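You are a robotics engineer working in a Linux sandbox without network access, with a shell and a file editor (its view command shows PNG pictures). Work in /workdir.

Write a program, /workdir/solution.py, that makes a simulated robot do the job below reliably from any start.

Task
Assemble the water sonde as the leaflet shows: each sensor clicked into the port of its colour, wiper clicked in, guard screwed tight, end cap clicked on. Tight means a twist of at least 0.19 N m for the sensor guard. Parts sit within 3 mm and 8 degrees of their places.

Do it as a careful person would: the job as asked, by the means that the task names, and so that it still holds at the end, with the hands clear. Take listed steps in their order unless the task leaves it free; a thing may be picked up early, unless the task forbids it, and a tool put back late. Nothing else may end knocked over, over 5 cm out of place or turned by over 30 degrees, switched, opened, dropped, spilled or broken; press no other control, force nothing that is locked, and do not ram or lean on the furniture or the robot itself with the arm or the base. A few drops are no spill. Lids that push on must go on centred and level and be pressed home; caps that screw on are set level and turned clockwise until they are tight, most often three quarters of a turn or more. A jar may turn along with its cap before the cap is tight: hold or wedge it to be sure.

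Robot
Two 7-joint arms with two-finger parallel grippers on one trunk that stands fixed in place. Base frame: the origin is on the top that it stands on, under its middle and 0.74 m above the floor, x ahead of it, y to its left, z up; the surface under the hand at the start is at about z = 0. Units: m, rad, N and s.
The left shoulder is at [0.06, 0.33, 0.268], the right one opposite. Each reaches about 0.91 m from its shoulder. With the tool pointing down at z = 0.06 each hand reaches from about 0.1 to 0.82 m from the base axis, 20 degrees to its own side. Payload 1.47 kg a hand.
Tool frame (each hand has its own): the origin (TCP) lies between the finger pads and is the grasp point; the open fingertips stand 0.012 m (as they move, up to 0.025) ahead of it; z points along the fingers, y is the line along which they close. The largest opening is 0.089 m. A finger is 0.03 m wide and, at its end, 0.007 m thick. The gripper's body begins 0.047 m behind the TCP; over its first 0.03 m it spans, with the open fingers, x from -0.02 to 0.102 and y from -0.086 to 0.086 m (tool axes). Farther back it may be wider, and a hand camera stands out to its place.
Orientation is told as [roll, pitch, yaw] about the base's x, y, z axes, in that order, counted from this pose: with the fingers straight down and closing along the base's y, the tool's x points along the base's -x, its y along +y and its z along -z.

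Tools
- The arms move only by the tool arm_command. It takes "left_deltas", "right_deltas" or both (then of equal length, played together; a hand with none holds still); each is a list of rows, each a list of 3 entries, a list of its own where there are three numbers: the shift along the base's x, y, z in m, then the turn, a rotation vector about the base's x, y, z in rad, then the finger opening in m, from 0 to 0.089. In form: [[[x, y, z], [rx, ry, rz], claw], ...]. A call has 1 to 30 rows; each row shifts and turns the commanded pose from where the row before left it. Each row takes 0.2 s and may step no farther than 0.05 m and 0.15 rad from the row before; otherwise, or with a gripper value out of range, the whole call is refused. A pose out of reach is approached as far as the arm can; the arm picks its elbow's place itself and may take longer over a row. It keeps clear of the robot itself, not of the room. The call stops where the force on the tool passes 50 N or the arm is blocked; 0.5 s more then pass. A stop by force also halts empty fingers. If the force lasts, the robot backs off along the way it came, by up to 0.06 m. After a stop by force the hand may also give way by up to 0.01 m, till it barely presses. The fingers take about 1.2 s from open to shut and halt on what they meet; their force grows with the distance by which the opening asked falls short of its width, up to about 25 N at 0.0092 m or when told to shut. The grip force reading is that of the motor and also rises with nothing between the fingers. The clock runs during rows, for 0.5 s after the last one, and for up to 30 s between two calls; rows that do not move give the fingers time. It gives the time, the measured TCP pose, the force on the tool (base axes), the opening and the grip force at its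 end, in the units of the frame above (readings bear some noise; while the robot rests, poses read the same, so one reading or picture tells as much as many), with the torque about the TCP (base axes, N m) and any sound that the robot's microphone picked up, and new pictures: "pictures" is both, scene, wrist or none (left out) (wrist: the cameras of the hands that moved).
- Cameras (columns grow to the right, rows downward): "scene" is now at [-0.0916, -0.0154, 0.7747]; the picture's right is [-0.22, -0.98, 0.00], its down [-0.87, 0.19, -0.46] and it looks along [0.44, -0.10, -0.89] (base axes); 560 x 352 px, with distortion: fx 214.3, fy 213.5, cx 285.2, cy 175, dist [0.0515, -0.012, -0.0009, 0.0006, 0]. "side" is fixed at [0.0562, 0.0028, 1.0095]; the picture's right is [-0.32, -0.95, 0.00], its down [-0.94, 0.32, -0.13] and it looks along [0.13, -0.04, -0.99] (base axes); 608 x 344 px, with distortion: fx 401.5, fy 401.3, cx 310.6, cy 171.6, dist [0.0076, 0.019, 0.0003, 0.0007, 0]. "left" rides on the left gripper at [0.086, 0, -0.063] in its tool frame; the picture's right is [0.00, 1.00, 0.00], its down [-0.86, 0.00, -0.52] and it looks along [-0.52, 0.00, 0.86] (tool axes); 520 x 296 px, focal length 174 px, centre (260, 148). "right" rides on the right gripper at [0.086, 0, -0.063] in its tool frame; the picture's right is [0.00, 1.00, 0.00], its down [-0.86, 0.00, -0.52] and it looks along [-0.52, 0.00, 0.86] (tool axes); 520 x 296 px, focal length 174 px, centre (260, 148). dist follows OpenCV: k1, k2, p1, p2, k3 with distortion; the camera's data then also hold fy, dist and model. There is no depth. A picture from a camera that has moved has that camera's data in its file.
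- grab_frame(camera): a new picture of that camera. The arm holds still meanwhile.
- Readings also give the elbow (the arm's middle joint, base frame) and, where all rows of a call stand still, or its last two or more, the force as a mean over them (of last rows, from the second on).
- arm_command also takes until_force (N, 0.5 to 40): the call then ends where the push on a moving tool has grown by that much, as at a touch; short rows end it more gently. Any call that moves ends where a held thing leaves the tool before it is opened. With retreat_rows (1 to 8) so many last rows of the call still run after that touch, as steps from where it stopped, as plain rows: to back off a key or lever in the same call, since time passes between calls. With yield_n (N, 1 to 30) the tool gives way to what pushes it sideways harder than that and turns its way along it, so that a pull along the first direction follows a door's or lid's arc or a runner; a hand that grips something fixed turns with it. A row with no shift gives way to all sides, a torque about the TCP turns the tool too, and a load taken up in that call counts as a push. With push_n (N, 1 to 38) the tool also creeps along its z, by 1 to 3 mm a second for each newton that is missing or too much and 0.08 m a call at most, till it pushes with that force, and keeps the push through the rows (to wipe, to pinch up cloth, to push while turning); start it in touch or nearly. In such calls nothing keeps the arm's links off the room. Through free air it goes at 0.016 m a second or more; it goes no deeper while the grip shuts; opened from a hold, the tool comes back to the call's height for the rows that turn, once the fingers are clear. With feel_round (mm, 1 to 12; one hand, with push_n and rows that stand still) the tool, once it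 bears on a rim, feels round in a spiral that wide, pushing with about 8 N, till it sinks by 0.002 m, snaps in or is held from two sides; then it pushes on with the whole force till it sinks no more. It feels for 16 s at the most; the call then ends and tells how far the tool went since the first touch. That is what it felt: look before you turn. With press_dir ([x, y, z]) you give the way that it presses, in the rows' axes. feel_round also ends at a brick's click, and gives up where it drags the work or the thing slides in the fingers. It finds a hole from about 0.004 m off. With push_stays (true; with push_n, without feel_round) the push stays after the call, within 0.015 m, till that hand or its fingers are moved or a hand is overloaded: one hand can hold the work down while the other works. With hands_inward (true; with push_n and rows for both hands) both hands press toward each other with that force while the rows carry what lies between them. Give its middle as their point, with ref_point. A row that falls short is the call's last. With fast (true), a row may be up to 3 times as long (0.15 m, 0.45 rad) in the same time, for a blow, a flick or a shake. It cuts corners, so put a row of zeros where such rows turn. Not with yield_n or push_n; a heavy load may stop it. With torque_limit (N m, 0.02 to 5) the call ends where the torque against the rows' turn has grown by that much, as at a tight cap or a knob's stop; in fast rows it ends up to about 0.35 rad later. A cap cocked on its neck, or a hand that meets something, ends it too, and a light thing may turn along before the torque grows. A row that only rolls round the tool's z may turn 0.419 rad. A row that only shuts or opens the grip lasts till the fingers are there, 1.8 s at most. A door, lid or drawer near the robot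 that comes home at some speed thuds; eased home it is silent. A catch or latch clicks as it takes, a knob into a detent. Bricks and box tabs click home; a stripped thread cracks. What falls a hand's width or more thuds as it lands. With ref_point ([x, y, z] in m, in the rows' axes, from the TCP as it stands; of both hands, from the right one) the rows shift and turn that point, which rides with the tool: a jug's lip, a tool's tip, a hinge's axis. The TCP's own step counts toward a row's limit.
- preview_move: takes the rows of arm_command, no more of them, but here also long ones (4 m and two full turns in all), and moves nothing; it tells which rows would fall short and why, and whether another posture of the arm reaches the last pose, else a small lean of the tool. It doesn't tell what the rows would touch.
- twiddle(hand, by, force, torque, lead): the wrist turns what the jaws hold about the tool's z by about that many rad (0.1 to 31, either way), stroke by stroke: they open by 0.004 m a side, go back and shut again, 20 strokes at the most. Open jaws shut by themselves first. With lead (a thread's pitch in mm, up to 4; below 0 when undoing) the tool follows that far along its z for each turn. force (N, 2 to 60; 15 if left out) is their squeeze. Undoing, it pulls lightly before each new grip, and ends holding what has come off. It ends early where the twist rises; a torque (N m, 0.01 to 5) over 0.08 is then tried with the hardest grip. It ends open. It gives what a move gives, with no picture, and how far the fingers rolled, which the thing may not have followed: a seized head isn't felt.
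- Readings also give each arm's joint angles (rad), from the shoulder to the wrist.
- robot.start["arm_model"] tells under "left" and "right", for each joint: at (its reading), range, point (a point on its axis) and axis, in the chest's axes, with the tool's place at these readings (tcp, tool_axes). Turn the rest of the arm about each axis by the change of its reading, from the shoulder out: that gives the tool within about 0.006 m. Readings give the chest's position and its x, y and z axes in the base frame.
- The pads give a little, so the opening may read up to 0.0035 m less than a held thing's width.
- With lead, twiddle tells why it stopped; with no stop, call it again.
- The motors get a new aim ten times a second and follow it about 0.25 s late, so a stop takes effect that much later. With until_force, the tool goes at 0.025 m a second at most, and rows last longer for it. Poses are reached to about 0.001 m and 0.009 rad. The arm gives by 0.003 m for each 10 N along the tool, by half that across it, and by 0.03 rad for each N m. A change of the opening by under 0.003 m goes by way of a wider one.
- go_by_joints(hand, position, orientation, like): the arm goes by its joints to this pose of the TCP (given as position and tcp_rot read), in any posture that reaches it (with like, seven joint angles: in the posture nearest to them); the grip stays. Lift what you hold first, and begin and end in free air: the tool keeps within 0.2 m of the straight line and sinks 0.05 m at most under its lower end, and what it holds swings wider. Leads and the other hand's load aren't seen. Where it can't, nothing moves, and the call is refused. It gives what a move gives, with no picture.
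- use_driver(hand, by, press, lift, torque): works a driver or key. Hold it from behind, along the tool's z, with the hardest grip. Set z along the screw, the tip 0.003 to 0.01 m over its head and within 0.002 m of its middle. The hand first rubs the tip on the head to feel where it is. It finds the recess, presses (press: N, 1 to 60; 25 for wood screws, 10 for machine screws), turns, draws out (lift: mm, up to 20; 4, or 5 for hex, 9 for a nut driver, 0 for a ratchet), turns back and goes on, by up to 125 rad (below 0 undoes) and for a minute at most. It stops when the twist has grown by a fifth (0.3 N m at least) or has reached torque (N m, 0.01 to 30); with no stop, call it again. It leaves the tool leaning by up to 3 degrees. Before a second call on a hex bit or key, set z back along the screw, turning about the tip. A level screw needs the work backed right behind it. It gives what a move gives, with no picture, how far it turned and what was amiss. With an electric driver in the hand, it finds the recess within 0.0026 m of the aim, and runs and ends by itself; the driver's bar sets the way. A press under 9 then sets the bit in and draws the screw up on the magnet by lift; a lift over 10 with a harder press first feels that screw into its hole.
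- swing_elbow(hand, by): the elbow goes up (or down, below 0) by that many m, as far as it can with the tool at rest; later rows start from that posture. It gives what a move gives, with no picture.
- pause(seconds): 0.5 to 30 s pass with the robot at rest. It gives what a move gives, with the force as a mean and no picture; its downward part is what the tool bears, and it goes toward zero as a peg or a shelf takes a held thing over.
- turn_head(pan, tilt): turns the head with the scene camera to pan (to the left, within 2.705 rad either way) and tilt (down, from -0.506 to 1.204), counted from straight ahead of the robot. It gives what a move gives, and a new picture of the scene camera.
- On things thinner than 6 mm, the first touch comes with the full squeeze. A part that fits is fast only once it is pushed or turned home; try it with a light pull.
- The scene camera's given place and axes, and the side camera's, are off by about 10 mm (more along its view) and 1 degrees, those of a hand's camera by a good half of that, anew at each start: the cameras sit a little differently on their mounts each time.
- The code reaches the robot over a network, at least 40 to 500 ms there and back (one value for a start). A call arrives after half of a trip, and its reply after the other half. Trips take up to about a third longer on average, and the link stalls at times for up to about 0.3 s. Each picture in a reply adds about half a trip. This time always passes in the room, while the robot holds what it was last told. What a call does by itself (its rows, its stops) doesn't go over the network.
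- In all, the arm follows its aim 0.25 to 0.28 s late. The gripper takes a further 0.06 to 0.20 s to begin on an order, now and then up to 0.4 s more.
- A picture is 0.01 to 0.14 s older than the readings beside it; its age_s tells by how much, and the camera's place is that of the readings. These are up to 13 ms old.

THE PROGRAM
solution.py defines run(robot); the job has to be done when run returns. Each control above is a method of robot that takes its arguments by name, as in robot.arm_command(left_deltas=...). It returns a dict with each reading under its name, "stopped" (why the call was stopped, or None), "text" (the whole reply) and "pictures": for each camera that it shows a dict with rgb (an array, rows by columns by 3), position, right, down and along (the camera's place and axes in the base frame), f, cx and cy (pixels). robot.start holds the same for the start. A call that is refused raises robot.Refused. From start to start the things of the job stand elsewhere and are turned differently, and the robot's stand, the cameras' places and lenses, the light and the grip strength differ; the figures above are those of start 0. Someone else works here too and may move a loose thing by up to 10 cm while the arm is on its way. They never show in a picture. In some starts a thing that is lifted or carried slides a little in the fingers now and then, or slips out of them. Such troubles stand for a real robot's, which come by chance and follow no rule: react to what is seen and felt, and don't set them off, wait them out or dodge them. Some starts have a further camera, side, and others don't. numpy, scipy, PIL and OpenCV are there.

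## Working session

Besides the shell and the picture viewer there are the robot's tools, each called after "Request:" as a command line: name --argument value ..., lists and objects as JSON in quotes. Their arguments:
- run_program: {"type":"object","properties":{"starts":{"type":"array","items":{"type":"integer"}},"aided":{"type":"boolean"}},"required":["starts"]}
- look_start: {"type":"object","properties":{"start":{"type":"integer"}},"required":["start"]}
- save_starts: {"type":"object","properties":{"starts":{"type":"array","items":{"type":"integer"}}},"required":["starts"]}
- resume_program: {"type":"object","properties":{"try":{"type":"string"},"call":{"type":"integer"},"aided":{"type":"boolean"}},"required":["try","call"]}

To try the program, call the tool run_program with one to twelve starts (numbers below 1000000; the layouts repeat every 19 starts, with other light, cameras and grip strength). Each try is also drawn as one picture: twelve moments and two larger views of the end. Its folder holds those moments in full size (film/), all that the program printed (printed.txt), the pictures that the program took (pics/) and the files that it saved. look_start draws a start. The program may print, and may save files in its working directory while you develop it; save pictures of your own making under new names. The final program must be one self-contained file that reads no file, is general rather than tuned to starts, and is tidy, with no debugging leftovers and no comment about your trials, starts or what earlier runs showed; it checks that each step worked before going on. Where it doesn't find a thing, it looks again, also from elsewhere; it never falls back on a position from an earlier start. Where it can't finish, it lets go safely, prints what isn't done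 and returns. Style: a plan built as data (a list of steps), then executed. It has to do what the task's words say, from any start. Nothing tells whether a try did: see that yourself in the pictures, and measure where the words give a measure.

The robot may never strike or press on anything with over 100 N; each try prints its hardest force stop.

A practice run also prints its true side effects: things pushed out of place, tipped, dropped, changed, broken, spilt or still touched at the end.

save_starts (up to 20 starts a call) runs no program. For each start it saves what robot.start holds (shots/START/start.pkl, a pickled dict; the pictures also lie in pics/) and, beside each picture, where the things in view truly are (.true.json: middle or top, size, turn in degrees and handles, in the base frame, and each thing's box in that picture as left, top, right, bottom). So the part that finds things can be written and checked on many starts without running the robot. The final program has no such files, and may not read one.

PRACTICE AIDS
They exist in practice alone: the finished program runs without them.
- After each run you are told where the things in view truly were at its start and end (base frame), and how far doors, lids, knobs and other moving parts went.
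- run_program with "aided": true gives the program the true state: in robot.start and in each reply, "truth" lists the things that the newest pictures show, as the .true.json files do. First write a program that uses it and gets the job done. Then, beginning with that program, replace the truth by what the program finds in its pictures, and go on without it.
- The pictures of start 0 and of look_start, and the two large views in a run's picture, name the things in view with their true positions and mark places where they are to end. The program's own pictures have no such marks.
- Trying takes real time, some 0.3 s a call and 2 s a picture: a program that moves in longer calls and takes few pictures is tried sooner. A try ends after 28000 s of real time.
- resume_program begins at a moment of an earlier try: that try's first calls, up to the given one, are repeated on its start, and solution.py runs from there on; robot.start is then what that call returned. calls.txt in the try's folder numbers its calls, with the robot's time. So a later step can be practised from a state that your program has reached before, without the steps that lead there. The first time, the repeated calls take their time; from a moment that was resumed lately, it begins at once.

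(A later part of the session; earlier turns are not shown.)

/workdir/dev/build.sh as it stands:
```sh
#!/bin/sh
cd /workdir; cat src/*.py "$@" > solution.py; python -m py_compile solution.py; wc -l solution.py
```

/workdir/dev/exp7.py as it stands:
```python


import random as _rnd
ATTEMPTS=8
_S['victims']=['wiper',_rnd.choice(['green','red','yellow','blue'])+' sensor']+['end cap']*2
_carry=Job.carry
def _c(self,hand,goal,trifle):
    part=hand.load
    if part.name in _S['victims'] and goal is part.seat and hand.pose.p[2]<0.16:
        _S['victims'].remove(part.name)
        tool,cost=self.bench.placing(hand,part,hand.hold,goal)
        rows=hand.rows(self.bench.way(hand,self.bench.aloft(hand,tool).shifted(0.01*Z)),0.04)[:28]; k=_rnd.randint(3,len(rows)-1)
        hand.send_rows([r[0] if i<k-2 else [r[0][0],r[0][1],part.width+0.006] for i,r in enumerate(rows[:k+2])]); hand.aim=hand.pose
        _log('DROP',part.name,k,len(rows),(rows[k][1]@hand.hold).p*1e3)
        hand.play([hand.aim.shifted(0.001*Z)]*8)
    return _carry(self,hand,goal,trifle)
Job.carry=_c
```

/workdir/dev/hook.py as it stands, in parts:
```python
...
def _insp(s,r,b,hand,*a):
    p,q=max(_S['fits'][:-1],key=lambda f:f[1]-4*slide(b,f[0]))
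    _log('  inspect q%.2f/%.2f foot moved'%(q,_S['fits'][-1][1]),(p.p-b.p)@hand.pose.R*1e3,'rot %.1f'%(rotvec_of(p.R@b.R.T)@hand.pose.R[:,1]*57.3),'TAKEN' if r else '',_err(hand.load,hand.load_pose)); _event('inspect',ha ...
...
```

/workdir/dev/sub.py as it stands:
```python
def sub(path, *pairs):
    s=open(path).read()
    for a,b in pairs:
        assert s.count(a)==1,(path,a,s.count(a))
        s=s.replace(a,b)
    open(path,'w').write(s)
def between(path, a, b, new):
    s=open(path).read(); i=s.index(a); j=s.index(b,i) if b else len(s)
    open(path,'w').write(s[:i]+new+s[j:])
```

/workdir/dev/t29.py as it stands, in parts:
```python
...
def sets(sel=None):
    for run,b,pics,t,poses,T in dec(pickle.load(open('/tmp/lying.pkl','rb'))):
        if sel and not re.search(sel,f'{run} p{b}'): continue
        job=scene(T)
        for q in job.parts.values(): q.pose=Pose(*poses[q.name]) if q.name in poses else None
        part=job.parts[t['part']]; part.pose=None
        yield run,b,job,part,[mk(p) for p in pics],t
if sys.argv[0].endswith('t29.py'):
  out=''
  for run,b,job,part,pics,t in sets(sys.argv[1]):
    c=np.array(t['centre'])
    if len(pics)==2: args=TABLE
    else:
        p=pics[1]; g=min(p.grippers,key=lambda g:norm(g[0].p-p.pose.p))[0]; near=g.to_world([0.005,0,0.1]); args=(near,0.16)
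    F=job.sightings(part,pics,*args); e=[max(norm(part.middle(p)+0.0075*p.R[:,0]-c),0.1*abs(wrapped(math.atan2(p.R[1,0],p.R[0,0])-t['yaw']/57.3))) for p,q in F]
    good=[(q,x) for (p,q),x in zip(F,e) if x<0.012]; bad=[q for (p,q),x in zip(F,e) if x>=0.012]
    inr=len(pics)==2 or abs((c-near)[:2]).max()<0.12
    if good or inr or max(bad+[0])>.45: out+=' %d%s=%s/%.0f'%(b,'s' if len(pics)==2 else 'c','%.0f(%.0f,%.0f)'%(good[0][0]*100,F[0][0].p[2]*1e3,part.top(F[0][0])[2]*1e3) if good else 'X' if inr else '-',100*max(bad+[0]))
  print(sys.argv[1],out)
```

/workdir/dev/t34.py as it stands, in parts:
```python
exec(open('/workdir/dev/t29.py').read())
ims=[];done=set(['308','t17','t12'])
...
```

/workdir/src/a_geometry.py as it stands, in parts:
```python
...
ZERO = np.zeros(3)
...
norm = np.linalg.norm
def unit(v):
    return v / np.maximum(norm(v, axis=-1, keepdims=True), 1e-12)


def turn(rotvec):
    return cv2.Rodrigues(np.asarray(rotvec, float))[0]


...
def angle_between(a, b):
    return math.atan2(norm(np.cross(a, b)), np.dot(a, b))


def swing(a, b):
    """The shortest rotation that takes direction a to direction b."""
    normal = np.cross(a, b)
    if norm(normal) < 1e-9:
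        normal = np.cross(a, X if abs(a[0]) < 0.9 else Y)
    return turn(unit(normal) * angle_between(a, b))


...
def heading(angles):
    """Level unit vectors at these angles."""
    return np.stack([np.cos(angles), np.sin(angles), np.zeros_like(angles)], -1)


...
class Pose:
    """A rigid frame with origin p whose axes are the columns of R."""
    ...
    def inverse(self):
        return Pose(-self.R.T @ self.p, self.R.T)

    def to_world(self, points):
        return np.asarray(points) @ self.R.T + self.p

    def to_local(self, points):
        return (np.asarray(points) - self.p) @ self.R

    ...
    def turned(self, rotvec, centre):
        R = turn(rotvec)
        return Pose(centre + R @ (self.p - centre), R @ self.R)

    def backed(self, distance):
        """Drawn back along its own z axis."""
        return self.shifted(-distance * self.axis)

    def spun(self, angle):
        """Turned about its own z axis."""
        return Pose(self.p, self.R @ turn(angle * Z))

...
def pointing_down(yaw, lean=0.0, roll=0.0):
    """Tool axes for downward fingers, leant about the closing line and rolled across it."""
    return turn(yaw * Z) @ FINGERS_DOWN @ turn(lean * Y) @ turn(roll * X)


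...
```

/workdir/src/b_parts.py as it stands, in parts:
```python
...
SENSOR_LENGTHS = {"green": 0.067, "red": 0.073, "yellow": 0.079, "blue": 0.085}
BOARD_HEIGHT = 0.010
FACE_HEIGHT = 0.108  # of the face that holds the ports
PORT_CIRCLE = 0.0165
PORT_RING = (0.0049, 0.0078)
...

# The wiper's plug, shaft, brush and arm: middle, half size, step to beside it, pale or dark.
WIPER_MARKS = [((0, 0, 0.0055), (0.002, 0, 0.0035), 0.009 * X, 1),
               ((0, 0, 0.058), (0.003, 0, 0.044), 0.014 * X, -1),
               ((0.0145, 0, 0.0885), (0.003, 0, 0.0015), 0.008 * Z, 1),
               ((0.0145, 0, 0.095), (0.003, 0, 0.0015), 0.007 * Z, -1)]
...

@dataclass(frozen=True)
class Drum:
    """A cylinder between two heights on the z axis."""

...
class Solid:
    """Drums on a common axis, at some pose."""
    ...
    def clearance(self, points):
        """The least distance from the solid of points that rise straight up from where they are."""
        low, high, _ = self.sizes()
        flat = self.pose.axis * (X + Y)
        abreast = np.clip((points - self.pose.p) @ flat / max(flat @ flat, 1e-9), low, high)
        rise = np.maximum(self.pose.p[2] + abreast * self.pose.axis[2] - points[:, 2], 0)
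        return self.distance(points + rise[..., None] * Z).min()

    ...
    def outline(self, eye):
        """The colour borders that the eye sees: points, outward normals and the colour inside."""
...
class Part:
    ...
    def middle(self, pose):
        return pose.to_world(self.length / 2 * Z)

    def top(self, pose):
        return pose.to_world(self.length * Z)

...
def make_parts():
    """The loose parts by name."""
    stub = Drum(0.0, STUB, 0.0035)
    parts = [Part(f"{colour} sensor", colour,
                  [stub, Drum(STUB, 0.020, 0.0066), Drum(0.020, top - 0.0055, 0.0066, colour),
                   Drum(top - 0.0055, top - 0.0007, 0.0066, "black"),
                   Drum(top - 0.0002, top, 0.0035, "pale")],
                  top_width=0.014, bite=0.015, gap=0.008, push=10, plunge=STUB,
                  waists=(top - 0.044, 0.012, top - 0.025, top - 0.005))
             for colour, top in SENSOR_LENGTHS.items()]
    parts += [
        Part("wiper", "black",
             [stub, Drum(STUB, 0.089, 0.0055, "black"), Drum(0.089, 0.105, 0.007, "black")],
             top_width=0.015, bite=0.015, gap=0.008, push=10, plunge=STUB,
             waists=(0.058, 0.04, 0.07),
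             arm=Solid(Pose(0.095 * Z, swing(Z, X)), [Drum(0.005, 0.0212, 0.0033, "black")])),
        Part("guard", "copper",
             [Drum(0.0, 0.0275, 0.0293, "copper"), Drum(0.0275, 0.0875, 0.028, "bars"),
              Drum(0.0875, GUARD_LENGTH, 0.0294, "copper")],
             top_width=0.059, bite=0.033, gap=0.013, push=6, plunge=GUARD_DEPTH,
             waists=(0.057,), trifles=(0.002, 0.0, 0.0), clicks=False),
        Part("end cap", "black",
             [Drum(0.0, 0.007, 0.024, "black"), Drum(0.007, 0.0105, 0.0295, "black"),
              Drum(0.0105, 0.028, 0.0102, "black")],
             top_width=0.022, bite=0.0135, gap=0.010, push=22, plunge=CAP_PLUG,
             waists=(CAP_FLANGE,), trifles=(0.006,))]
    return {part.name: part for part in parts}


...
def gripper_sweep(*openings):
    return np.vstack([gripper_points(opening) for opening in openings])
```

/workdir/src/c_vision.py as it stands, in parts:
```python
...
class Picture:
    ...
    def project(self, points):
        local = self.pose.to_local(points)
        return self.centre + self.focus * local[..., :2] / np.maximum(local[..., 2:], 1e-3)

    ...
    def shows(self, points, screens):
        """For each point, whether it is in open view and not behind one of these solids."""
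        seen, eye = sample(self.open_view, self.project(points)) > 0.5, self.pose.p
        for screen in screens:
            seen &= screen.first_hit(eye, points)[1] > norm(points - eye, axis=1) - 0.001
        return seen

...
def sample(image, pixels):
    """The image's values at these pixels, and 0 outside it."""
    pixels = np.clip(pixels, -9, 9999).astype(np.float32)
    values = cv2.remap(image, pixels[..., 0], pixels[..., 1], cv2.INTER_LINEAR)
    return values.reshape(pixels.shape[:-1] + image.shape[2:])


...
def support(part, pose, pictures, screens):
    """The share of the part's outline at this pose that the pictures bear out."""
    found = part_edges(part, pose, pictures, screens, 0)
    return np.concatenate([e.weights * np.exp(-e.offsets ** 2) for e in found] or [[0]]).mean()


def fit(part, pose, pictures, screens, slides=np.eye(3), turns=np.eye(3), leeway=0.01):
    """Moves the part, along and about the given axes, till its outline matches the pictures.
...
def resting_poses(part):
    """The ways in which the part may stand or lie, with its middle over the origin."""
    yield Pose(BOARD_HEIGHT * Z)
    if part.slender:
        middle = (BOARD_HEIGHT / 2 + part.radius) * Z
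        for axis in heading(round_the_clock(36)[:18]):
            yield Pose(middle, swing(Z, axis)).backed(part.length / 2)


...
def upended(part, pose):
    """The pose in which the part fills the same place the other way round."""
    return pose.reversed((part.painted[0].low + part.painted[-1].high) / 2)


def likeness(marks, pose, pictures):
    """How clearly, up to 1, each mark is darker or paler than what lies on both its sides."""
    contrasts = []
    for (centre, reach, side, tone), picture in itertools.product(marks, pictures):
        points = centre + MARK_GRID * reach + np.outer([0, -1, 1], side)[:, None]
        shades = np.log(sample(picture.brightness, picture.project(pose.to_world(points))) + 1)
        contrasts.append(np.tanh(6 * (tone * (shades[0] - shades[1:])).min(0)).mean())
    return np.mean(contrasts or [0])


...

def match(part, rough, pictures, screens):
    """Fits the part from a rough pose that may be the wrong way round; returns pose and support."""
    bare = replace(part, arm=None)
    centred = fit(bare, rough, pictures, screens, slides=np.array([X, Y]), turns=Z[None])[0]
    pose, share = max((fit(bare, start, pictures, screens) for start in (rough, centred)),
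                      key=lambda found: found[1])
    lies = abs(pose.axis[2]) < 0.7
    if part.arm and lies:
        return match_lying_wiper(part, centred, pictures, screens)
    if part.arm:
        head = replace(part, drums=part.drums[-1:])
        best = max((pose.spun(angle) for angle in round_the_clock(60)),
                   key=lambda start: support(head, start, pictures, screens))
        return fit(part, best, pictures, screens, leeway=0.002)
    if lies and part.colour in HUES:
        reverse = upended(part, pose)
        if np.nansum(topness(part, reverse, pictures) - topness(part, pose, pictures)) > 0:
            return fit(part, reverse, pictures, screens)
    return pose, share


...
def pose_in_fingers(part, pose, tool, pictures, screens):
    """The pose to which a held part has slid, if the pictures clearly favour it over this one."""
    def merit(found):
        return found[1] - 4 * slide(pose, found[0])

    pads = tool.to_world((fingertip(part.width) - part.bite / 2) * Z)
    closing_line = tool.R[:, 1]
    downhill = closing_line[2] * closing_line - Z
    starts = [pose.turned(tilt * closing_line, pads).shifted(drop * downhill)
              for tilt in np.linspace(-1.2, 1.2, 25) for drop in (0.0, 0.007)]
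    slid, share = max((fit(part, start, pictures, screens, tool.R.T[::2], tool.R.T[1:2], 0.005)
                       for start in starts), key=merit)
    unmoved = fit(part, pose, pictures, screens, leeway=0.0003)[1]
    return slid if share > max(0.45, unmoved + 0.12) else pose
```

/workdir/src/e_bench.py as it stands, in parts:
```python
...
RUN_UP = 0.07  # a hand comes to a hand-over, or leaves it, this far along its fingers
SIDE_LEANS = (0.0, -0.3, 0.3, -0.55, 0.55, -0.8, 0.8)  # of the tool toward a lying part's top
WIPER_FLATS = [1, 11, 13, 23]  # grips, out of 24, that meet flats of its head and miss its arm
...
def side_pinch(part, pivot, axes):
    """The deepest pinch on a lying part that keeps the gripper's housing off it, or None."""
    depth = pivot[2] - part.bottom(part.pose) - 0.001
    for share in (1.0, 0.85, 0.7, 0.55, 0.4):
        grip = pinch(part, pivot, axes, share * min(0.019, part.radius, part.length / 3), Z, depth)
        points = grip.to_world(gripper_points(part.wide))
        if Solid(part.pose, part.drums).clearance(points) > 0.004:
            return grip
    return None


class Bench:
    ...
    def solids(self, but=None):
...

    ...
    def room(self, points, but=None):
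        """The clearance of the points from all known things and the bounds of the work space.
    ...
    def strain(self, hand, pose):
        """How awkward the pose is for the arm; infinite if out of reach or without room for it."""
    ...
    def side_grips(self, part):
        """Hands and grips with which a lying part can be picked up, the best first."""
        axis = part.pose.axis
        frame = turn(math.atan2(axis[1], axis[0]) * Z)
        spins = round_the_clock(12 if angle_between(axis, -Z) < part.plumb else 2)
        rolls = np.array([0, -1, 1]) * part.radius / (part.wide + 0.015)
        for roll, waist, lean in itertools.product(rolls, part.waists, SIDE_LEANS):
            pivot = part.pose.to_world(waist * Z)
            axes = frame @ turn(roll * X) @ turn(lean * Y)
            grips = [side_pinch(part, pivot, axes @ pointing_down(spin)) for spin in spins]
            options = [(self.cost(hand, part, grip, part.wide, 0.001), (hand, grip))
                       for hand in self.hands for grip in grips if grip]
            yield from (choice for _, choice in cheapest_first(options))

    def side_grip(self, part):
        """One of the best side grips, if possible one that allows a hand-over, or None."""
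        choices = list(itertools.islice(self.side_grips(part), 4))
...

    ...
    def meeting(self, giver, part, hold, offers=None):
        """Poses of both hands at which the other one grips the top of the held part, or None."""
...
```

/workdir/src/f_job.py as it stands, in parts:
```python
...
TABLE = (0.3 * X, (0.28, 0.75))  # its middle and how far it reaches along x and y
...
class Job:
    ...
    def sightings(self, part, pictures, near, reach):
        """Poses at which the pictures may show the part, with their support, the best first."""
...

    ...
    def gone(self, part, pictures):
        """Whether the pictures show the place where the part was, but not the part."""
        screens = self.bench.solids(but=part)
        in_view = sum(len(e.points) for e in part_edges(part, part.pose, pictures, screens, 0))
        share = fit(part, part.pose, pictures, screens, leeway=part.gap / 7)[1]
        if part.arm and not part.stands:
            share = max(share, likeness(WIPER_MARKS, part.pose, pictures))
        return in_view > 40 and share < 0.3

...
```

View /workdir/view/a.png

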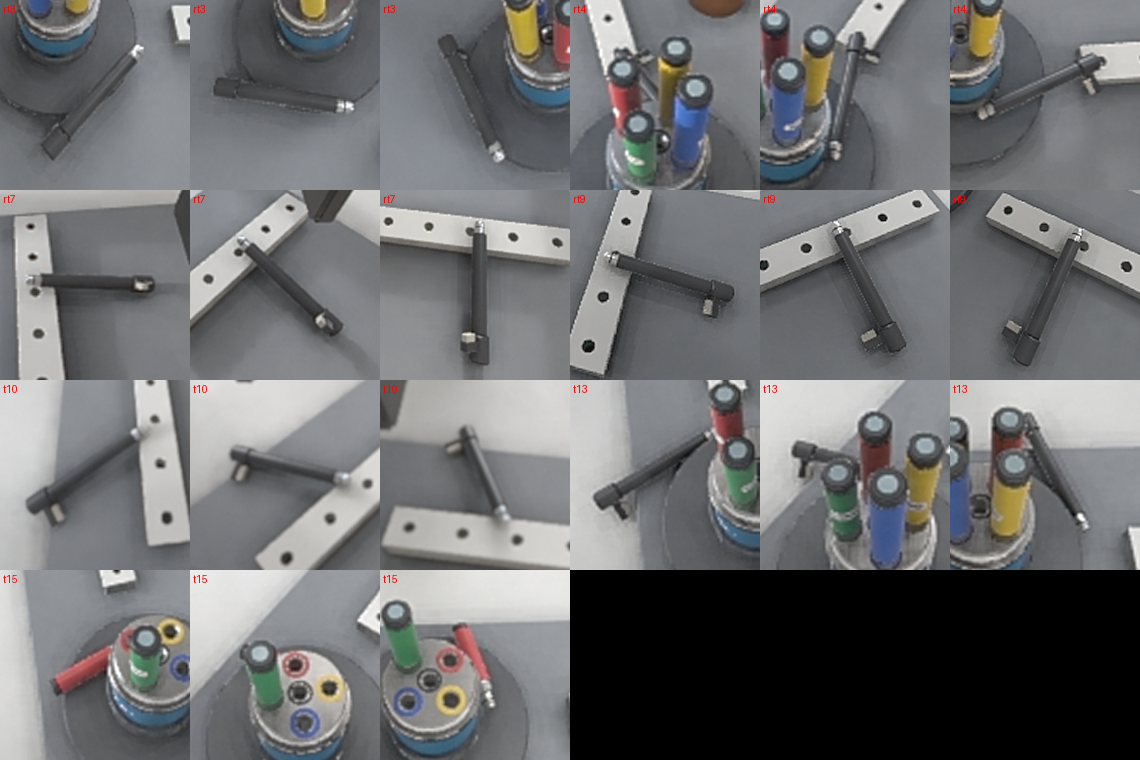

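```bash
cd /workdir && python - <<'E'
exec(open('dev/sub.py').read())
between('src/c_vision.py','def likeness(','def match(',
'''def likeness(pose, pictures):
    """How clearly, up to 1, the wiper's marks are darker or paler than what lies beside them."""
    contrasts = []
    for picture in pictures:
        eye = pose.to_local(picture.pose.p)
        broadside = pose.spun(math.atan2(eye[0], -eye[1]))
        for frame, marks in ((broadside, SHAFT_MARKS), (pose, ARM_MARKS)):
            for points, tone in marks:
                pixels = picture.project(frame.to_world(points))
                shades = tone * np.log(sample(picture.brightness, pixels) + 1)
                contrasts.append(np.tanh(6 * (shades[0] - shades[1:].max(0)).clip(0)).mean())
    return np.mean(contrasts or [0])


def match_lying_wiper(part, rough, pictures, screens):
    """Returns its pose and support.  Its marks count too, since its gloss spoils its outline."""
    def merit(pose):
        return likeness(pose, views) - abs(pose.axis[2] - start.axis[2])

    line = rough.to_world(np.linspace(ZERO, part.length * Z, 9))
    views = [picture for picture in pictures if picture.shows(line, screens).mean() > 0.7]
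    pose = start = max((end.spun(angle).backed(shift) for end in (rough, upended(part, rough))
                        for angle in round_the_clock(10) for shift in np.linspace(-0.02, 0.02, 17)),
                       key=lambda pose: likeness(pose, views))
    for step in np.geomspace(0.003, 0.0005, 8):
        moves = step * unit(np.array(list(itertools.product((0, -1, 1), repeat=3))))
        pose = max(map(pose.shifted, moves), key=merit)
        pose = max((pose.turned(pose.R @ (move / (0.05, 0.05, 0.015)), part.top(pose))
                    for move in moves), key=merit)
    fitted, share = fit(part, pose, pictures, screens, leeway=0.002)
    DBG.append((pose, share, merit(pose)))
    return pose, 0.6 * (share + merit(pose))


''')
sub('src/c_vision.py',('''        return match_lying_wiper(part, centred, pictures, screens)
''','''        return max((match_lying_wiper(part, start, pictures, screens) for start in (centred, pose)),
                   key=lambda found: found[1])
'''),
('''        middle = (BOARD_HEIGHT / 2 + part.radius) * Z
        for axis in heading(round_the_clock(36)[:18]):
            yield Pose(middle, swing(Z, axis)).backed(part.length / 2)
''','''        for ground, axis in itertools.product(GROUNDS, heading(round_the_clock(36)[:18])):
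            yield Pose((ground + part.radius) * Z, swing(Z, axis)).backed(part.length / 2)
'''))
between('src/b_parts.py',"# The wiper's plug",'\n\n@dataclass(frozen=True)','''
def mark(middle, reach, aside):
    """Points that fill a small patch of the x-z plane, and the like patches on both its sides."""
    grid = np.array([(x, 0, z) for x in (-1, 0, 1) for z in np.linspace(-1, 1, 6)])
    return middle + grid * reach + np.outer([0, -1, 1], aside)[:, None]


# The wiper has a pale plug on a dark shaft, and a pale brush on a dark arm.
PALE, DARK = 1, -1
SHAFT_MARKS = [(mark((0, 0, 0.0055), (0.002, 0, 0.0035), 0.009 * X), PALE),
               (mark((0, 0, 0.058), (0.003, 0, 0.044), 0.014 * X), DARK)]
ARM_MARKS = [(mark((0.0145, 0, 0.0885), (0.003, 0, 0.0015), 0.008 * Z), PALE),
             (mark((0.0145, 0, 0.095), (0.003, 0, 0.0015), 0.007 * Z), DARK)]
''')
sub('src/b_parts.py',("BOARD_HEIGHT = 0.010\n","BOARD_HEIGHT = 0.010\nGROUNDS = (0.005, 0.022)  # about as high as table or board, and as rack or sonde's foot\n"))
between('dev/t29.py',"if sys.argv[0].endswith('t29.py')",None,'''DBG=[]
if sys.argv[0].endswith('t29.py'):
  out=''; last=None; t0=time.time()
  for run,b,job,part,pics,t in sets(sys.argv[1]):
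    c=np.array(t['centre']); DBG.clear()
    if len(pics)==2: args=TABLE
    else:
        p=pics[1]; g=min(p.grippers,key=lambda g:norm(g[0].p-p.pose.p))[0]; near=g.to_world([0.005,0,0.1]); args=(near,0.16)
    F=job.sightings(part,pics,*args); E=lambda p:norm(part.middle(p)+(0.0075*p.R[:,0] if part.arm else 0)-c)
    D=lambda p:''.join('[%.0f+%.0f]'%(s*100,m*100) for q,s,m in DBG if q is p)
    good=[(p,q) for p,q in F if E(p)<0.012]; bad=[(p,q) for p,q in F if E(p)>=0.012]
    if run!=last: out+='\\n'+run+' T%d'%t['tilt']; last=run
    out+=' %s%s%s'%('s' if len(pics)==2 else 'c','%.0f%se%.0fT%.0f'%(good[0][1]*100,D(good[0][0]) if len(pics)>2 else '',E(good[0][0])*1e3,57.3*angle_between(good[0][0].axis,Z)) if good else 'X','/%.0f%s'%(100*bad[0][1],D(bad[0][0])) if bad and bad[0][1]>0.45 else '')
  print(out,'%.0fs'%(time.time()-t0))
''')
E
(OMP_NUM_THREADS=1 python dev/t29.py '308|t17|rt[347]' & OMP_NUM_THREADS=1 python dev/t29.py 'rt9|t1[035]'; wait)
```

```text
rt9 T100 c92[76+77]e3T101/55[47+45] sX sX/46 c75[49+77]e2T102/66[60+49] c92[74+79]e4T100/49[31+50] c75[56+69]e4T90/67[60+52]
t10 T98 c78[48+83]e4T99/51[38+48] s79e3T99 sX/49[31+51] c81[56+79]e3T101/46[36+42] c88[69+77]e2T95/57[42+53] c81[57+79]e1T100/45[31+44]
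t13 T90 c86[76+68]e5T87/58[46+51] sX/63 c74[50+73]e7T90/57[50+45] sX c83[72+67]e4T89/60[52+48] c91[83+69]e6T93/49[32+50]
t15 T90 cX sX/59 cX sX/51 cX c33e11T8 207s

308 T89 c105[86+89]e4T90 c94[74+82]e6T92/50[42+41] sX/64[59+47] c90[66+84]e8T90 sX/48[39+41] c96[76+85]e3T92/54[48+42]
t17 T89 c78[45+86]e2T92/55[30+62] s81e2T90/47 c79[43+88]e3T90/48[45+35] sX c84[51+88]e3T90/47[30+48] c76[38+89]e4T90/52[54+33]
rt3 T90 cX/53[36+52] sX/50 cX/56[23+71] sX c70[66+51]e8T90/75[59+65] c68[65+48]e6T87/66[43+66]
rt4 T89 cX/71[57+61] s88e2T91/49[43+38] c82[55+81]e2T81/67[50+62] sX/49[41+41] c81[49+85]e3T94/69[55+60] cX/51[37+49]
rt7 T100 c72[49+70]e10T88/71[64+53] sX sX c89[77+71]e3T100/52[41+45] c81[73+62]e4T100 c52[25+62]e8T93/66[46+64] 288s
```

```bash
cd /workdir && python - <<'E'
exec(open('dev/sub.py').read())
sub('src/b_parts.py',("(0.005, 0.022)","(0.007, 0.025)"))
sub('src/c_vision.py',("0.6 * (share + merit(pose))","(share + merit(pose)) / 2"),("np.tanh(6 * (shades[0] - shades[1:].max(0)).clip(0)).mean()","np.clip(4 * (shades[0] - shades[1:].max(0)), -0.3, 1).mean()"))
sub('dev/t29.py',("'/%.0f%s'%(100*bad[0][1],D(bad[0][0]))","'/%.0f%se%.0f'%(100*bad[0][1],D(bad[0][0]),E(bad[0][0])*1e3)"),("bad[0][1]>0.45","bad[0][1]>0.5"),("D(good[0][0]) if len(pics)>2 else ''","''"))
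E
(OMP_NUM_THREADS=1 python dev/t29.py '308|t17|rt[347]' & OMP_NUM_THREADS=1 python dev/t29.py 'rt9|t1[035]'; wait)
```

```text
rt9 T100 c71e2T101 sX sX c59e2T92 c74e4T100 c60e5T91
t10 T98 c65e4T99 s63e2T98 sX c64e4T100 c71e3T96 c66e1T101
t13 T90 c66e8T90 sX/63e59 c70e5T90/54e152 sX c66e5T89 c73e5T92/53[39+66]e204
t15 T90 c79e1T91 sX/66e17 c75e3T94 sX/79e16 c75e1T89 c71e0T89 244s

308 T89 c88e4T90 c78e6T90 sX/55e470 c77e7T92 sX c80e5T90
t17 T89 c72e2T90 s66e2T90 c70e3T90 sX c70e4T90 c72e3T90
rt3 T90 c49e6T90 sX/50e211 c52e7T88 sX c53e7T90/53[53+53]e120 c51e6T86/51[43+58]e121
rt4 T89 c70e6T95/54[56+51]e82 s68e1T88 c70e4T90/51[44+57]e74 sX cX/56[51+60]e79 cX
rt7 T100 cX/65[66+64]e12 sX sX c58e4T100 c48e5T91 c62e12T88 324s
```

```bash
cd /workdir && python - <<'E'
exec(open('dev/sub.py').read())
sub('src/c_vision.py',('''    fitted, share = fit(part, pose, pictures, screens, leeway=0.002)
    DBG.append((pose, share, merit(pose)))
    return pose, (share + merit(pose)) / 2
''','''    return pose, (fit(part, pose, pictures, screens, leeway=0.002)[1] + merit(pose)) / 2
'''))
sub('src/f_job.py',("likeness(WIPER_MARKS, part.pose, pictures)","likeness(part.pose, pictures)"))
E
cat > dev/t35.py <<'E'
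exec(open('/workdir/dev/t29.py').read())
done=set()
for run,b,job,part,pics,t in sets(sys.argv[1]):
    if len(pics)<3 or run in done: continue
    done.add(run); B=job.bench
    for h in job.hands: h.aim=h.home
    for q in job.parts.values(): q.seated=bool(q.pose and q.pose.p[2]>0.08)
    part.pose=job.sightings(part,pics,np.array(t['centre']),0.16)[0][0]; t0=time.time(); ch=B.side_grip(part)
    print(run,part.pose.p*1e3,part.pose.axis,part.pose.R[:,0],ch and (ch[0].side,eul(ch[1]),part.pose.to_local(ch[1].p)*1e3,bool(B.meeting(ch[0],part,ch[1].inverse()@part.pose))),'%.0fs'%(time.time()-t0),flush=True)
E
(OMP_NUM_THREADS=1 python dev/t35.py 'rt[347]' & OMP_NUM_THREADS=1 python dev/t35.py 'rt9|t1[035]'; wait) | sed 's/array//g'; for s in 4 7 9 10 13; do grep "click the wiper" runs/034_start$s/dev.log | sed -n 2p; done;  grep "click the red" runs/034_start15/dev.log | sed -n 2p; grep -B3 -A12 "DROP green" runs/034_start3/dev.log | cut -c1-170 | tail -9; grep -m2 -B3 "HITCH the green" runs/034_start3/dev.log | tail -4 | cut -c1-170
```

```text
rt3 [322.31  22.75  35.71] [ 0.69 -0.73  0.  ] [ 0.22  0.21 -0.95] None 3s
rt9 [298.31 242.84  42.54] [ 0.98 -0.04 -0.2 ] [-0.14 -0.84 -0.52] ('left', ([  0.,   0., 178.]), ([ -9.4 , -14.91,  54.43]), True) 11s
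rt4 [273.77 249.23  15.07] [-0.03 -1.   -0.05] [ 0.2  -0.05  0.98] None 3s
t10 [289.98  91.65  35.32] [-0.85 -0.51 -0.15] [ 0.53 -0.79 -0.31] ('left', ([   0.,    0., -149.]), ([-5.53, 16.89, 55.28]), True) 12s
rt7 [246.4  205.89  35.64] [ 0.98 -0.06 -0.16] [ 0.09 -0.64  0.76] ('left', ([  0.,   0., 177.]), ([ 13.72, -11.24,  55.04]), True) 14s
t13 [287.79  79.83  25.13] [-0.93 -0.37  0.  ] [ 0.16 -0.41 -0.9 ] None 4s
t15 [298.03  47.09  34.24] [-0.96 -0.3  -0.01] [ 0.11 -0.32 -0.94] None 5s
1034.2 c511 p113 click the wiper in, pointing as in the leaflet
 928.2 c447 p101 click the wiper in, pointing as in the leaflet
 810.7 c431 p96 click the wiper in, pointing as in the leaflet
 753.3 c418 p96 click the wiper in, pointing as in the leaflet
 917.5 c420 p96 click the wiper in, pointing as in the leaflet
 389.1 c194 p49 click the red sensor into the red port
 307.6 c148 p39   see green sensor 0.61 0.29 0.23 at [251.  69.  16.] tilt 82.7 | err [-16.6  -1.  -10.7] T109 Y-94.0
 330.3 c159 p42   see green sensor 0.84 0.84 0.27 at [268.  70.  27.] tilt 108.3 | err [-0.1 -0.3 -0.4] T109 Y-94.0
 330.3 c159 p42   found green sensor at [268.  70.  27.] tilt 108.3 | err [-0.1 -0.3 -0.4] T109 Y-94.0
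 343.7 c163 p43   there green sensor 0.92
 348.0 c165 p44   there green sensor 0.87
 353.2 c167 p45   there green sensor 0.80
 362.0 c173 p46   there green sensor 0.83
 364.4 c174 p46   grasp left rot [  0.1  31.8 179.8] q [ 0.2 -0.1  0.8  2.8 -1.3  0.4  2.3] open 0.0135 foot [22.1  0.  23.3] F [-0.7 -0.3  0.4] at [268.  69.  27.] tilt 
 396.5 c185 p48   inspect q0.82/0.74 foot moved [ 0.8 -0.  -0.1] rot 0.0  at [363. 111. 183.] tilt 38.9 | err [ 0.2 -0.5  0.2] T39 Y-44.0
 522.7 c233 p59   grasp left rot [ -0.1   0.1 158.7] q [ 0.3  0.1  0.1  2.6 -0.   0.5  0. ] open 0.014 foot [22.1 -0.  18.6] F [0.2 0.2 0.2] at [400. 198.  17.] tilt 90.0
 535.1 c235 p59    heard thud
 535.1 c235 p59    STOP stopped in row 18 (left hand): the held thing left the tool; the commanded pose is now the measured one
 535.1 c235 p59 HITCH the green sensor slipped out of the fingers
```

```bash
cd /workdir && python - <<'E'
exec(open('dev/sub.py').read())
sub('src/b_parts.py',("waists=(0.058, 0.04, 0.07)","waists=(0.058, 0.04, 0.07, 0.02)"))
sub('src/e_bench.py',("np.array([0, -1, 1]) * part.radius / (part.wide + 0.015)","np.array([0, -1, 1, -1.7, 1.7]) * part.radius / (part.wide + 0.015)"),
("SIDE_LEANS = (0.0, -0.3, 0.3, -0.55, 0.55, -0.8, 0.8)  # of the tool toward a lying part's top","SIDE_LEANS = (0.0, -0.3, 0.3, -0.55, 0.55, -0.8, 0.8, -1.05, 1.05)  # toward a lying part's top"))
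sub('dev/t35.py',("0.16)[0][0]","0.05)[0][0]"))
E
(OMP_NUM_THREADS=1 python dev/t35.py 'rt[34]' & OMP_NUM_THREADS=1 python dev/t35.py 't1[35]'; wait) | sed 's/array//g'
cat > dev/t36.py <<'E'
exec(open('/workdir/dev/t29.py').read())
done=set()
for run,b,job,part,pics,t in sets(sys.argv[1]):
    if len(pics)<3 or run in done: continue
    done.add(run); B=job.bench
    for q in job.parts.values(): q.seated=bool(q.pose and q.pose.p[2]>0.08)
    part.pose=job.sightings(part,pics,np.array(t['centre']),0.05)[0][0]; R=[]
    axis=part.pose.axis; frame=turn(math.atan2(axis[1],axis[0])*Z)
    for roll,waist,lean,spin in itertools.product((0,-.15,.15,-.26,.26),part.waists+(part.length-0.005,),SIDE_LEANS,(0,math.pi)):
        g=side_pinch(part,part.pose.to_world(waist*Z),frame@turn(roll*X)@turn(lean*Y)@pointing_down(spin))
        if g: R.append((round(1e3*B.room(g.to_world(gripper_sweep(part.width,part.wide)),but=part),1),roll,waist,lean,round(spin),g))
    R.sort(key=lambda r:-r[0])
    print(run,[(float(r[0]),*r[1:5],[int(B.strain(h,r[5])<99) for h in job.hands]) for r in R[:3]],sum(r[0]>1 for r in R))
E
(OMP_NUM_THREADS=1 python dev/t36.py 'rt[34]' & OMP_NUM_THREADS=1 python dev/t36.py 't1[35]'; wait)
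```

```text
t13 [287.79  79.83  25.13] [-0.93 -0.37  0.  ] [ 0.16 -0.41 -0.9 ] None 9s
rt3 [322.31  22.75  35.71] [ 0.69 -0.73  0.  ] [ 0.22  0.21 -0.95] None 9s
rt4 [289.19  69.25  33.02] [-0.31  0.95 -0.  ] [ 0.92  0.3  -0.26] ('right', ([  0., -17., -72.]), ([ -5.36, -19.84,  75.27]), False) 39s
t15 [298.03  47.09  34.24] [-0.96 -0.3  -0.01] [ 0.11 -0.32 -0.94] ('right', ([  14.,    0., -163.]), ([-23.93,   3.88,  67.7 ]), False) 64s
t13 [(16.8, 0.26, 0.09999999999999999, 0.0, 0, [0, 1]), (11.9, 0.26, 0.09999999999999999, -0.3, 3, [0, 1]), (8.2, 0.15, 0.09999999999999999, 0.0, 0, [0, 1])] 10
t15 [(10.5, 0.26, 0.06799999999999999, 0.3, 0, [0, 1]), (10.5, 0.26, 0.06799999999999999, 0.3, 0, [0, 1]), (4.5, 0.15, 0.06799999999999999, 0.55, 0, [0, 0])] 13
rt3 [(9.3, -0.26, 0.09999999999999999, 0.3, 0, [0, 1]), (9.3, -0.26, 0.09999999999999999, 0.3, 3, [1, 1]), (9.3, -0.26, 0.09999999999999999, 0.55, 0, [0, 1])] 29
rt4 [(11.6, 0.15, 0.07, 0.55, 3, [0, 1]), (10.8, 0.15, 0.07, 0.8, 0, [0, 0]), (9.4, 0.15, 0.07, 0.3, 3, [1, 1])] 70
```

```bash
cd /workdir && python - <<'E'
exec(open('dev/sub.py').read())
sub('src/b_parts.py',("waists=(0.058, 0.04, 0.07, 0.02)","waists=(0.058, 0.04, 0.07, 0.02, 0.099)"))
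sub('src/e_bench.py',("if Solid(part.pose, part.drums).clearance(points) > 0.004:","if all(solid.clearance(points) > 0.004 for solid in part.solids(part.pose)):"))
E
printf '\nPLAN=PLAN[:2]; ATTEMPTS=3\n' > dev/short.py; python dev/mkresume.py runs/034_start13 "click the wiper" && dev/build.sh dev/hook.py dev/resume_gen.py dev/short.py
```

```text
1951 solution.py
```

Request:
resume_program --try "034_start13" --call 420 --aided true

```text
start 13: the program ran to its end; ended at 1594 s after 235 calls; force stops 0; side effects: none; picture: runs/035_start13/film.png
truly, at the start (base frame, m): oxygen sensor middle [0.302, 0.238, 0.058], turned -90.0 degrees; turbidity sensor middle [0.302, 0.162, 0.055], turned -90.0 degrees; acidity sensor middle [0.302, 0.276, 0.052], turned -90.0 degrees; salinity sensor middle [0.302, 0.124, 0.049], turned -90.0 degrees; wiper middle [0.302, 0.193, 0.068], turned -90.0 degrees; sensor guard middle [0.346, -0.137, 0.069], turned -8.0 degrees; end cap middle [0.337, -0.251, 0.024], turned -21.0 degrees; sonde leaflet middle [0.627, 0.005, 0.133], turned -90.0 degrees; sonde body middle [0.302, 0.005, 0.059], turned -90.0 degrees; sonde kit board middle [0.357, 0.005, 0.013], turned -90.0 degrees
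truly, at the end (base frame, m): oxygen sensor middle [0.314, -0.007, 0.14], turned -105.0 degrees; turbidity sensor middle [0.314, 0.017, 0.137], turned 0.0 degrees; acidity sensor middle [0.29, 0.017, 0.134], turned -105.0 degrees; salinity sensor middle [0.29, -0.007, 0.131], turned 55.0 degrees; wiper middle [0.302, -0.002, 0.15], turned -90.0 degrees; sensor guard middle [0.408, -0.146, 0.069], turned -6.0 degrees; end cap middle [0.337, -0.251, 0.024], turned -21.0 degrees; sonde body middle [0.302, 0.005, 0.059], turned -90.0 degrees; sonde kit board middle [0.357, 0.005, 0.013], turned -90.0 degrees; sonde leaflet middle [0.627, 0.005, 0.133], turned -90.0 degrees
While trying to click the wiper in, pointing as in the leaflet: the fingers met the wiper as they came to take it over.
The sonde is assembled.
```

```bash
cd /workdir && grep "found wiper\|grasp\|inspect\|HITCH\|UNLOAD\|HANDOVER\|FORCE\| put" runs/035_start13/dev.log | sed -e 's/ q \[[^]]*\]//' -e 's/  */ /g' | head -12 | cut -c1-190; python dev/mkresume.py runs/034_start15 "click the red" && dev/build.sh dev/hook.py dev/resume_gen.py dev/short.py
```

```text
1103.7 c78 p21 found wiper at [238. 61. 11.] tilt 90.0 yaw -70 | err [-0.1 4.5 -0.2] T90 Y-70.0
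1173.2 c96 p25 grasp right rot [ 8.9 0.3 -159.8] open 0.0143 foot [99.5 -0. 18.1] F [0. 0.1 0.7] at [238. 61. 11.] tilt 90.0 yaw -70 | err [-0.1 4.2 -0.6] T91 Y-69.0
1175.1 c97 p25 HANDOVER right False
1210.4 c104 p25 UNLOADED right
1235.4 c115 p28 found wiper at [444. 210. 18.] tilt 94.1 yaw -36 | err [ 1.6 -1.7 2.6] T89 Y-35.0
1284.5 c129 p32 grasp left rot [ -0.1 0. -124.8] open 0.0113 foot [57.5 0. 16.1] F [0.5 0.6 0.8] at [445. 210. 18.] tilt 94.1 yaw -36 | err [-0.5 -0.3 2.8] T89 Y-35.0
1311.5 c138 p34 inspect q0.57/0.31 foot moved [ 1.1 -0. 2.8] rot -5.2 TAKEN at [406. 30. 262.] tilt 33.7 yaw -5 | err [1. 4.3 1.8] T34 Y-32.0
1327.6 c141 p34 HITCH the fingers met the wiper as they came to take it over
1373.7 c154 p34 UNLOADED left
1392.3 c163 p37 found wiper at [420. 240. 16.] tilt 90.0 yaw -103 | err [ 1. -0.3 0.6] T89 Y-104.0
1443.1 c178 p41 grasp left rot [ 0. 0.4 166.6] open 0.0118 foot [58.1 0. 18.6] F [ 0.1 0. -1. ] at [420. 240. 16.] tilt 90.0 yaw -103 | err [1.1 0. 0.7] T89 Y-104.0
1470.8 c187 p43 inspect q0.74/0.69 foot moved [0.5 0. 1.3] rot -0.8 at [412. 12. 259.] tilt 38.8 yaw -65 | err [ 0.6 0.8 -0.3] T38 Y-61.0
1951 solution.py
```

Request:
resume_program --try "034_start15" --call 194 --aided true

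```text
start 15: the program ran to its end; ended at 844 s after 183 calls; force stops 0; side effects: none; picture: runs/036_start15/film.png
truly, at the start (base frame, m): oxygen sensor middle [0.302, 0.238, 0.058], turned -90.0 degrees; turbidity sensor middle [0.302, 0.162, 0.055], turned -90.0 degrees; acidity sensor middle [0.302, 0.276, 0.052], turned -90.0 degrees; salinity sensor middle [0.302, 0.124, 0.049], turned -90.0 degrees; wiper middle [0.302, 0.193, 0.068], turned -90.0 degrees; sensor guard middle [0.393, -0.243, 0.069], turned 137.0 degrees; end cap middle [0.267, -0.211, 0.024], turned 120.0 degrees; sonde leaflet middle [0.627, 0.005, 0.133], turned -90.0 degrees; sonde body middle [0.302, 0.005, 0.059], turned -90.0 degrees; sonde kit board middle [0.357, 0.005, 0.013], turned -90.0 degrees
truly, at the end (base frame, m): oxygen sensor middle [0.302, 0.238, 0.058], turned -90.0 degrees; turbidity sensor middle [0.302, 0.162, 0.055], turned -90.0 degrees; acidity sensor middle [0.29, 0.017, 0.134], turned -61.0 degrees; salinity sensor middle [0.29, -0.007, 0.131], turned -75.0 degrees; wiper middle [0.302, 0.193, 0.068], turned -90.0 degrees; sensor guard middle [0.448, -0.22, 0.069], turned 137.0 degrees; end cap middle [0.267, -0.211, 0.024], turned 121.0 degrees; sonde body middle [0.302, 0.005, 0.059], turned -90.0 degrees; sonde kit board middle [0.357, 0.005, 0.013], turned -90.0 degrees; sonde leaflet middle [0.627, 0.005, 0.133], turned -90.0 degrees
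While trying to click the red sensor into the red port: the red sensor slipped out of the fingers.
The sonde is assembled.
```

```bash
cd /workdir && grep "found red\|grasp\|inspect\|HITCH\|UNLOAD\|HANDOVER\|FORCE\| put\|STOP\|heard" runs/036_start15/dev.log | sed -e 's/ q \[[^]]*\]//' -e 's/  */ /g' | head -8 | cut -c1-170
sed -i "s/'%.0f%se%.0fT%.0f'%(good\[0\]\[1\]\*100,''/'%.0f%se%.0fT%.0f'%(good[0][1]*100,'r%.0f'%(57.3*math.asin(good[0][0].R[2,0]))/; s/^    c=np.array(t\['centre'\]); DBG.clear()/    c=np.array(t['centre'])\n    if len(pics)==2: continue/; s/args=(near,0.16)/args=(c,0.05)/" dev/t29.py
cp -r src /tmp/src_before; python - <<'E'
exec(open('dev/sub.py').read())
sub('src/c_vision.py',('''    return pose, (fit(part, pose, pictures, screens, leeway=0.002)[1] + merit(pose)) / 2
''','''    fitted, share = match_arm(part, pose, pictures, screens)
    return fitted, (share + merit(pose)) / 2
'''),('''        head = replace(part, drums=part.drums[-1:])
        best = max((pose.spun(angle) for angle in round_the_clock(60)),
                   key=lambda start: support(head, start, pictures, screens))
        return fit(part, best, pictures, screens, leeway=0.002)
''','''        return match_arm(part, pose, pictures, screens)
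'''),('''def likeness(''','''def match_arm(part, pose, pictures, screens):
    """Spins the wiper till its arm points as in the pictures; returns pose and support."""
    head = replace(part, drums=part.drums[-1:])
    best = max((pose.spun(angle) for angle in round_the_clock(60)),
               key=lambda start: support(head, start, pictures, screens))
    return fit(part, best, pictures, screens, leeway=0.002)


def likeness('''))
E
(OMP_NUM_THREADS=1 python dev/t29.py '308|t17|rt[34]' & OMP_NUM_THREADS=1 python dev/t29.py 'rt[79]|t1[03]'; wait)
```

```text
 515.3 c65 p18 found red sensor at [263. 36. 33.] tilt 90.0 | err [ 0.1 0.3 -0.1] T90 Y-73.0
 570.6 c80 p22 grasp left rot [ 8.7 16.9 -160. ] open 0.0131 foot [62.2 0. 46.5] F [-0.7 0.6 -0.5] at [263. 36. 33.] tilt 90.0 | err [ 0.4 -0.2 -0.1] T90 Y-73.0
 572.4 c81 p22 HANDOVER left False
 613.7 c86 p22 HITCH the red sensor slipped out of the fingers
 619.5 c89 p22 STOP stopped in row 2 (left hand): the held thing left the tool; the commanded pose is now the measured one
 619.5 c89 p22 HITCH the left hand fell short: stopped in row 2 (left hand): the held thing left the tool; the commanded pose is now the measured one
 661.8 c111 p28 found red sensor at [440. 238. 18.] tilt 90.0 | err [ 0.1 -0.2 0.8] T90 Y-104.0
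 698.3 c126 p32 grasp left rot [ 0.1 -0.1 166.3] open 0.0137 foot [29.2 0. 19.1] F [ 0.3 0.9 -0.7] at [440. 237. 18.] tilt 90.0 | err [0.1 0.1 1. ] T90 Y-104.0

308 T89 c86r-13e1T89/55e16 c68r-4e2T95 c75r-20e3T91 c82r-9e3T92
t17 T89 c66r-25e3T87 c71r-15e4T89 c70r11e6T89 c72r19e6T89
rt3 T90 c51r-73e1T92 c53r-75e3T91 c52r-72e2T91 c52r-71e2T92
rt4 T89 c68r-28e4T89/50e61 cX cX cX 394s

rt7 T100 c62r59e5T80 c59r54e7T101 c50r-42e8T90/60e13 cX
rt9 T100 c72r-33e2T101 c61r-49e6T97 c77r-14e1T101 c60r-25e9T101
t10 T98 c64r-13e4T97 c64r-18e1T99 c71r-12e2T98 c66r11e1T98
t13 T90 c70r-46e8T91/57e14 c70r-49e1T90/58e13 c65r-51e2T90/55e13 c70r-85e6T89 414s
```

```bash
cd /workdir && python - <<'E'
exec(open('dev/sub.py').read())
sub('src/c_vision.py',('''    fitted, share = match_arm(part, pose, pictures, screens)
    return fitted, (share + merit(pose)) / 2
''','''    return pose, (fit(part, pose, pictures, screens, leeway=0.002)[1] + merit(pose)) / 2
'''),('''    return slid if share > max(0.45, unmoved + 0.12) else pose
''','''    pose = slid if share > max(0.45, unmoved + 0.12) else pose
    return match_arm(part, pose, pictures, screens)[0] if part.arm and not part.stands else pose
'''))
sub('dev/hook.py',("    p,q=max(_S['fits'][:-1],","    _S['fits']=_S['fits'][:51]; p,q=max(_S['fits'][:-1],"))
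E
awk 'length>100' src/*.py; dev/build.sh; python -m pyflakes solution.py 2>&1 | head; dev/build.sh dev/hook.py dev/exp7.py
```

```text
1854 solution.py
python3.13: No module named pyflakes
1954 solution.py
```

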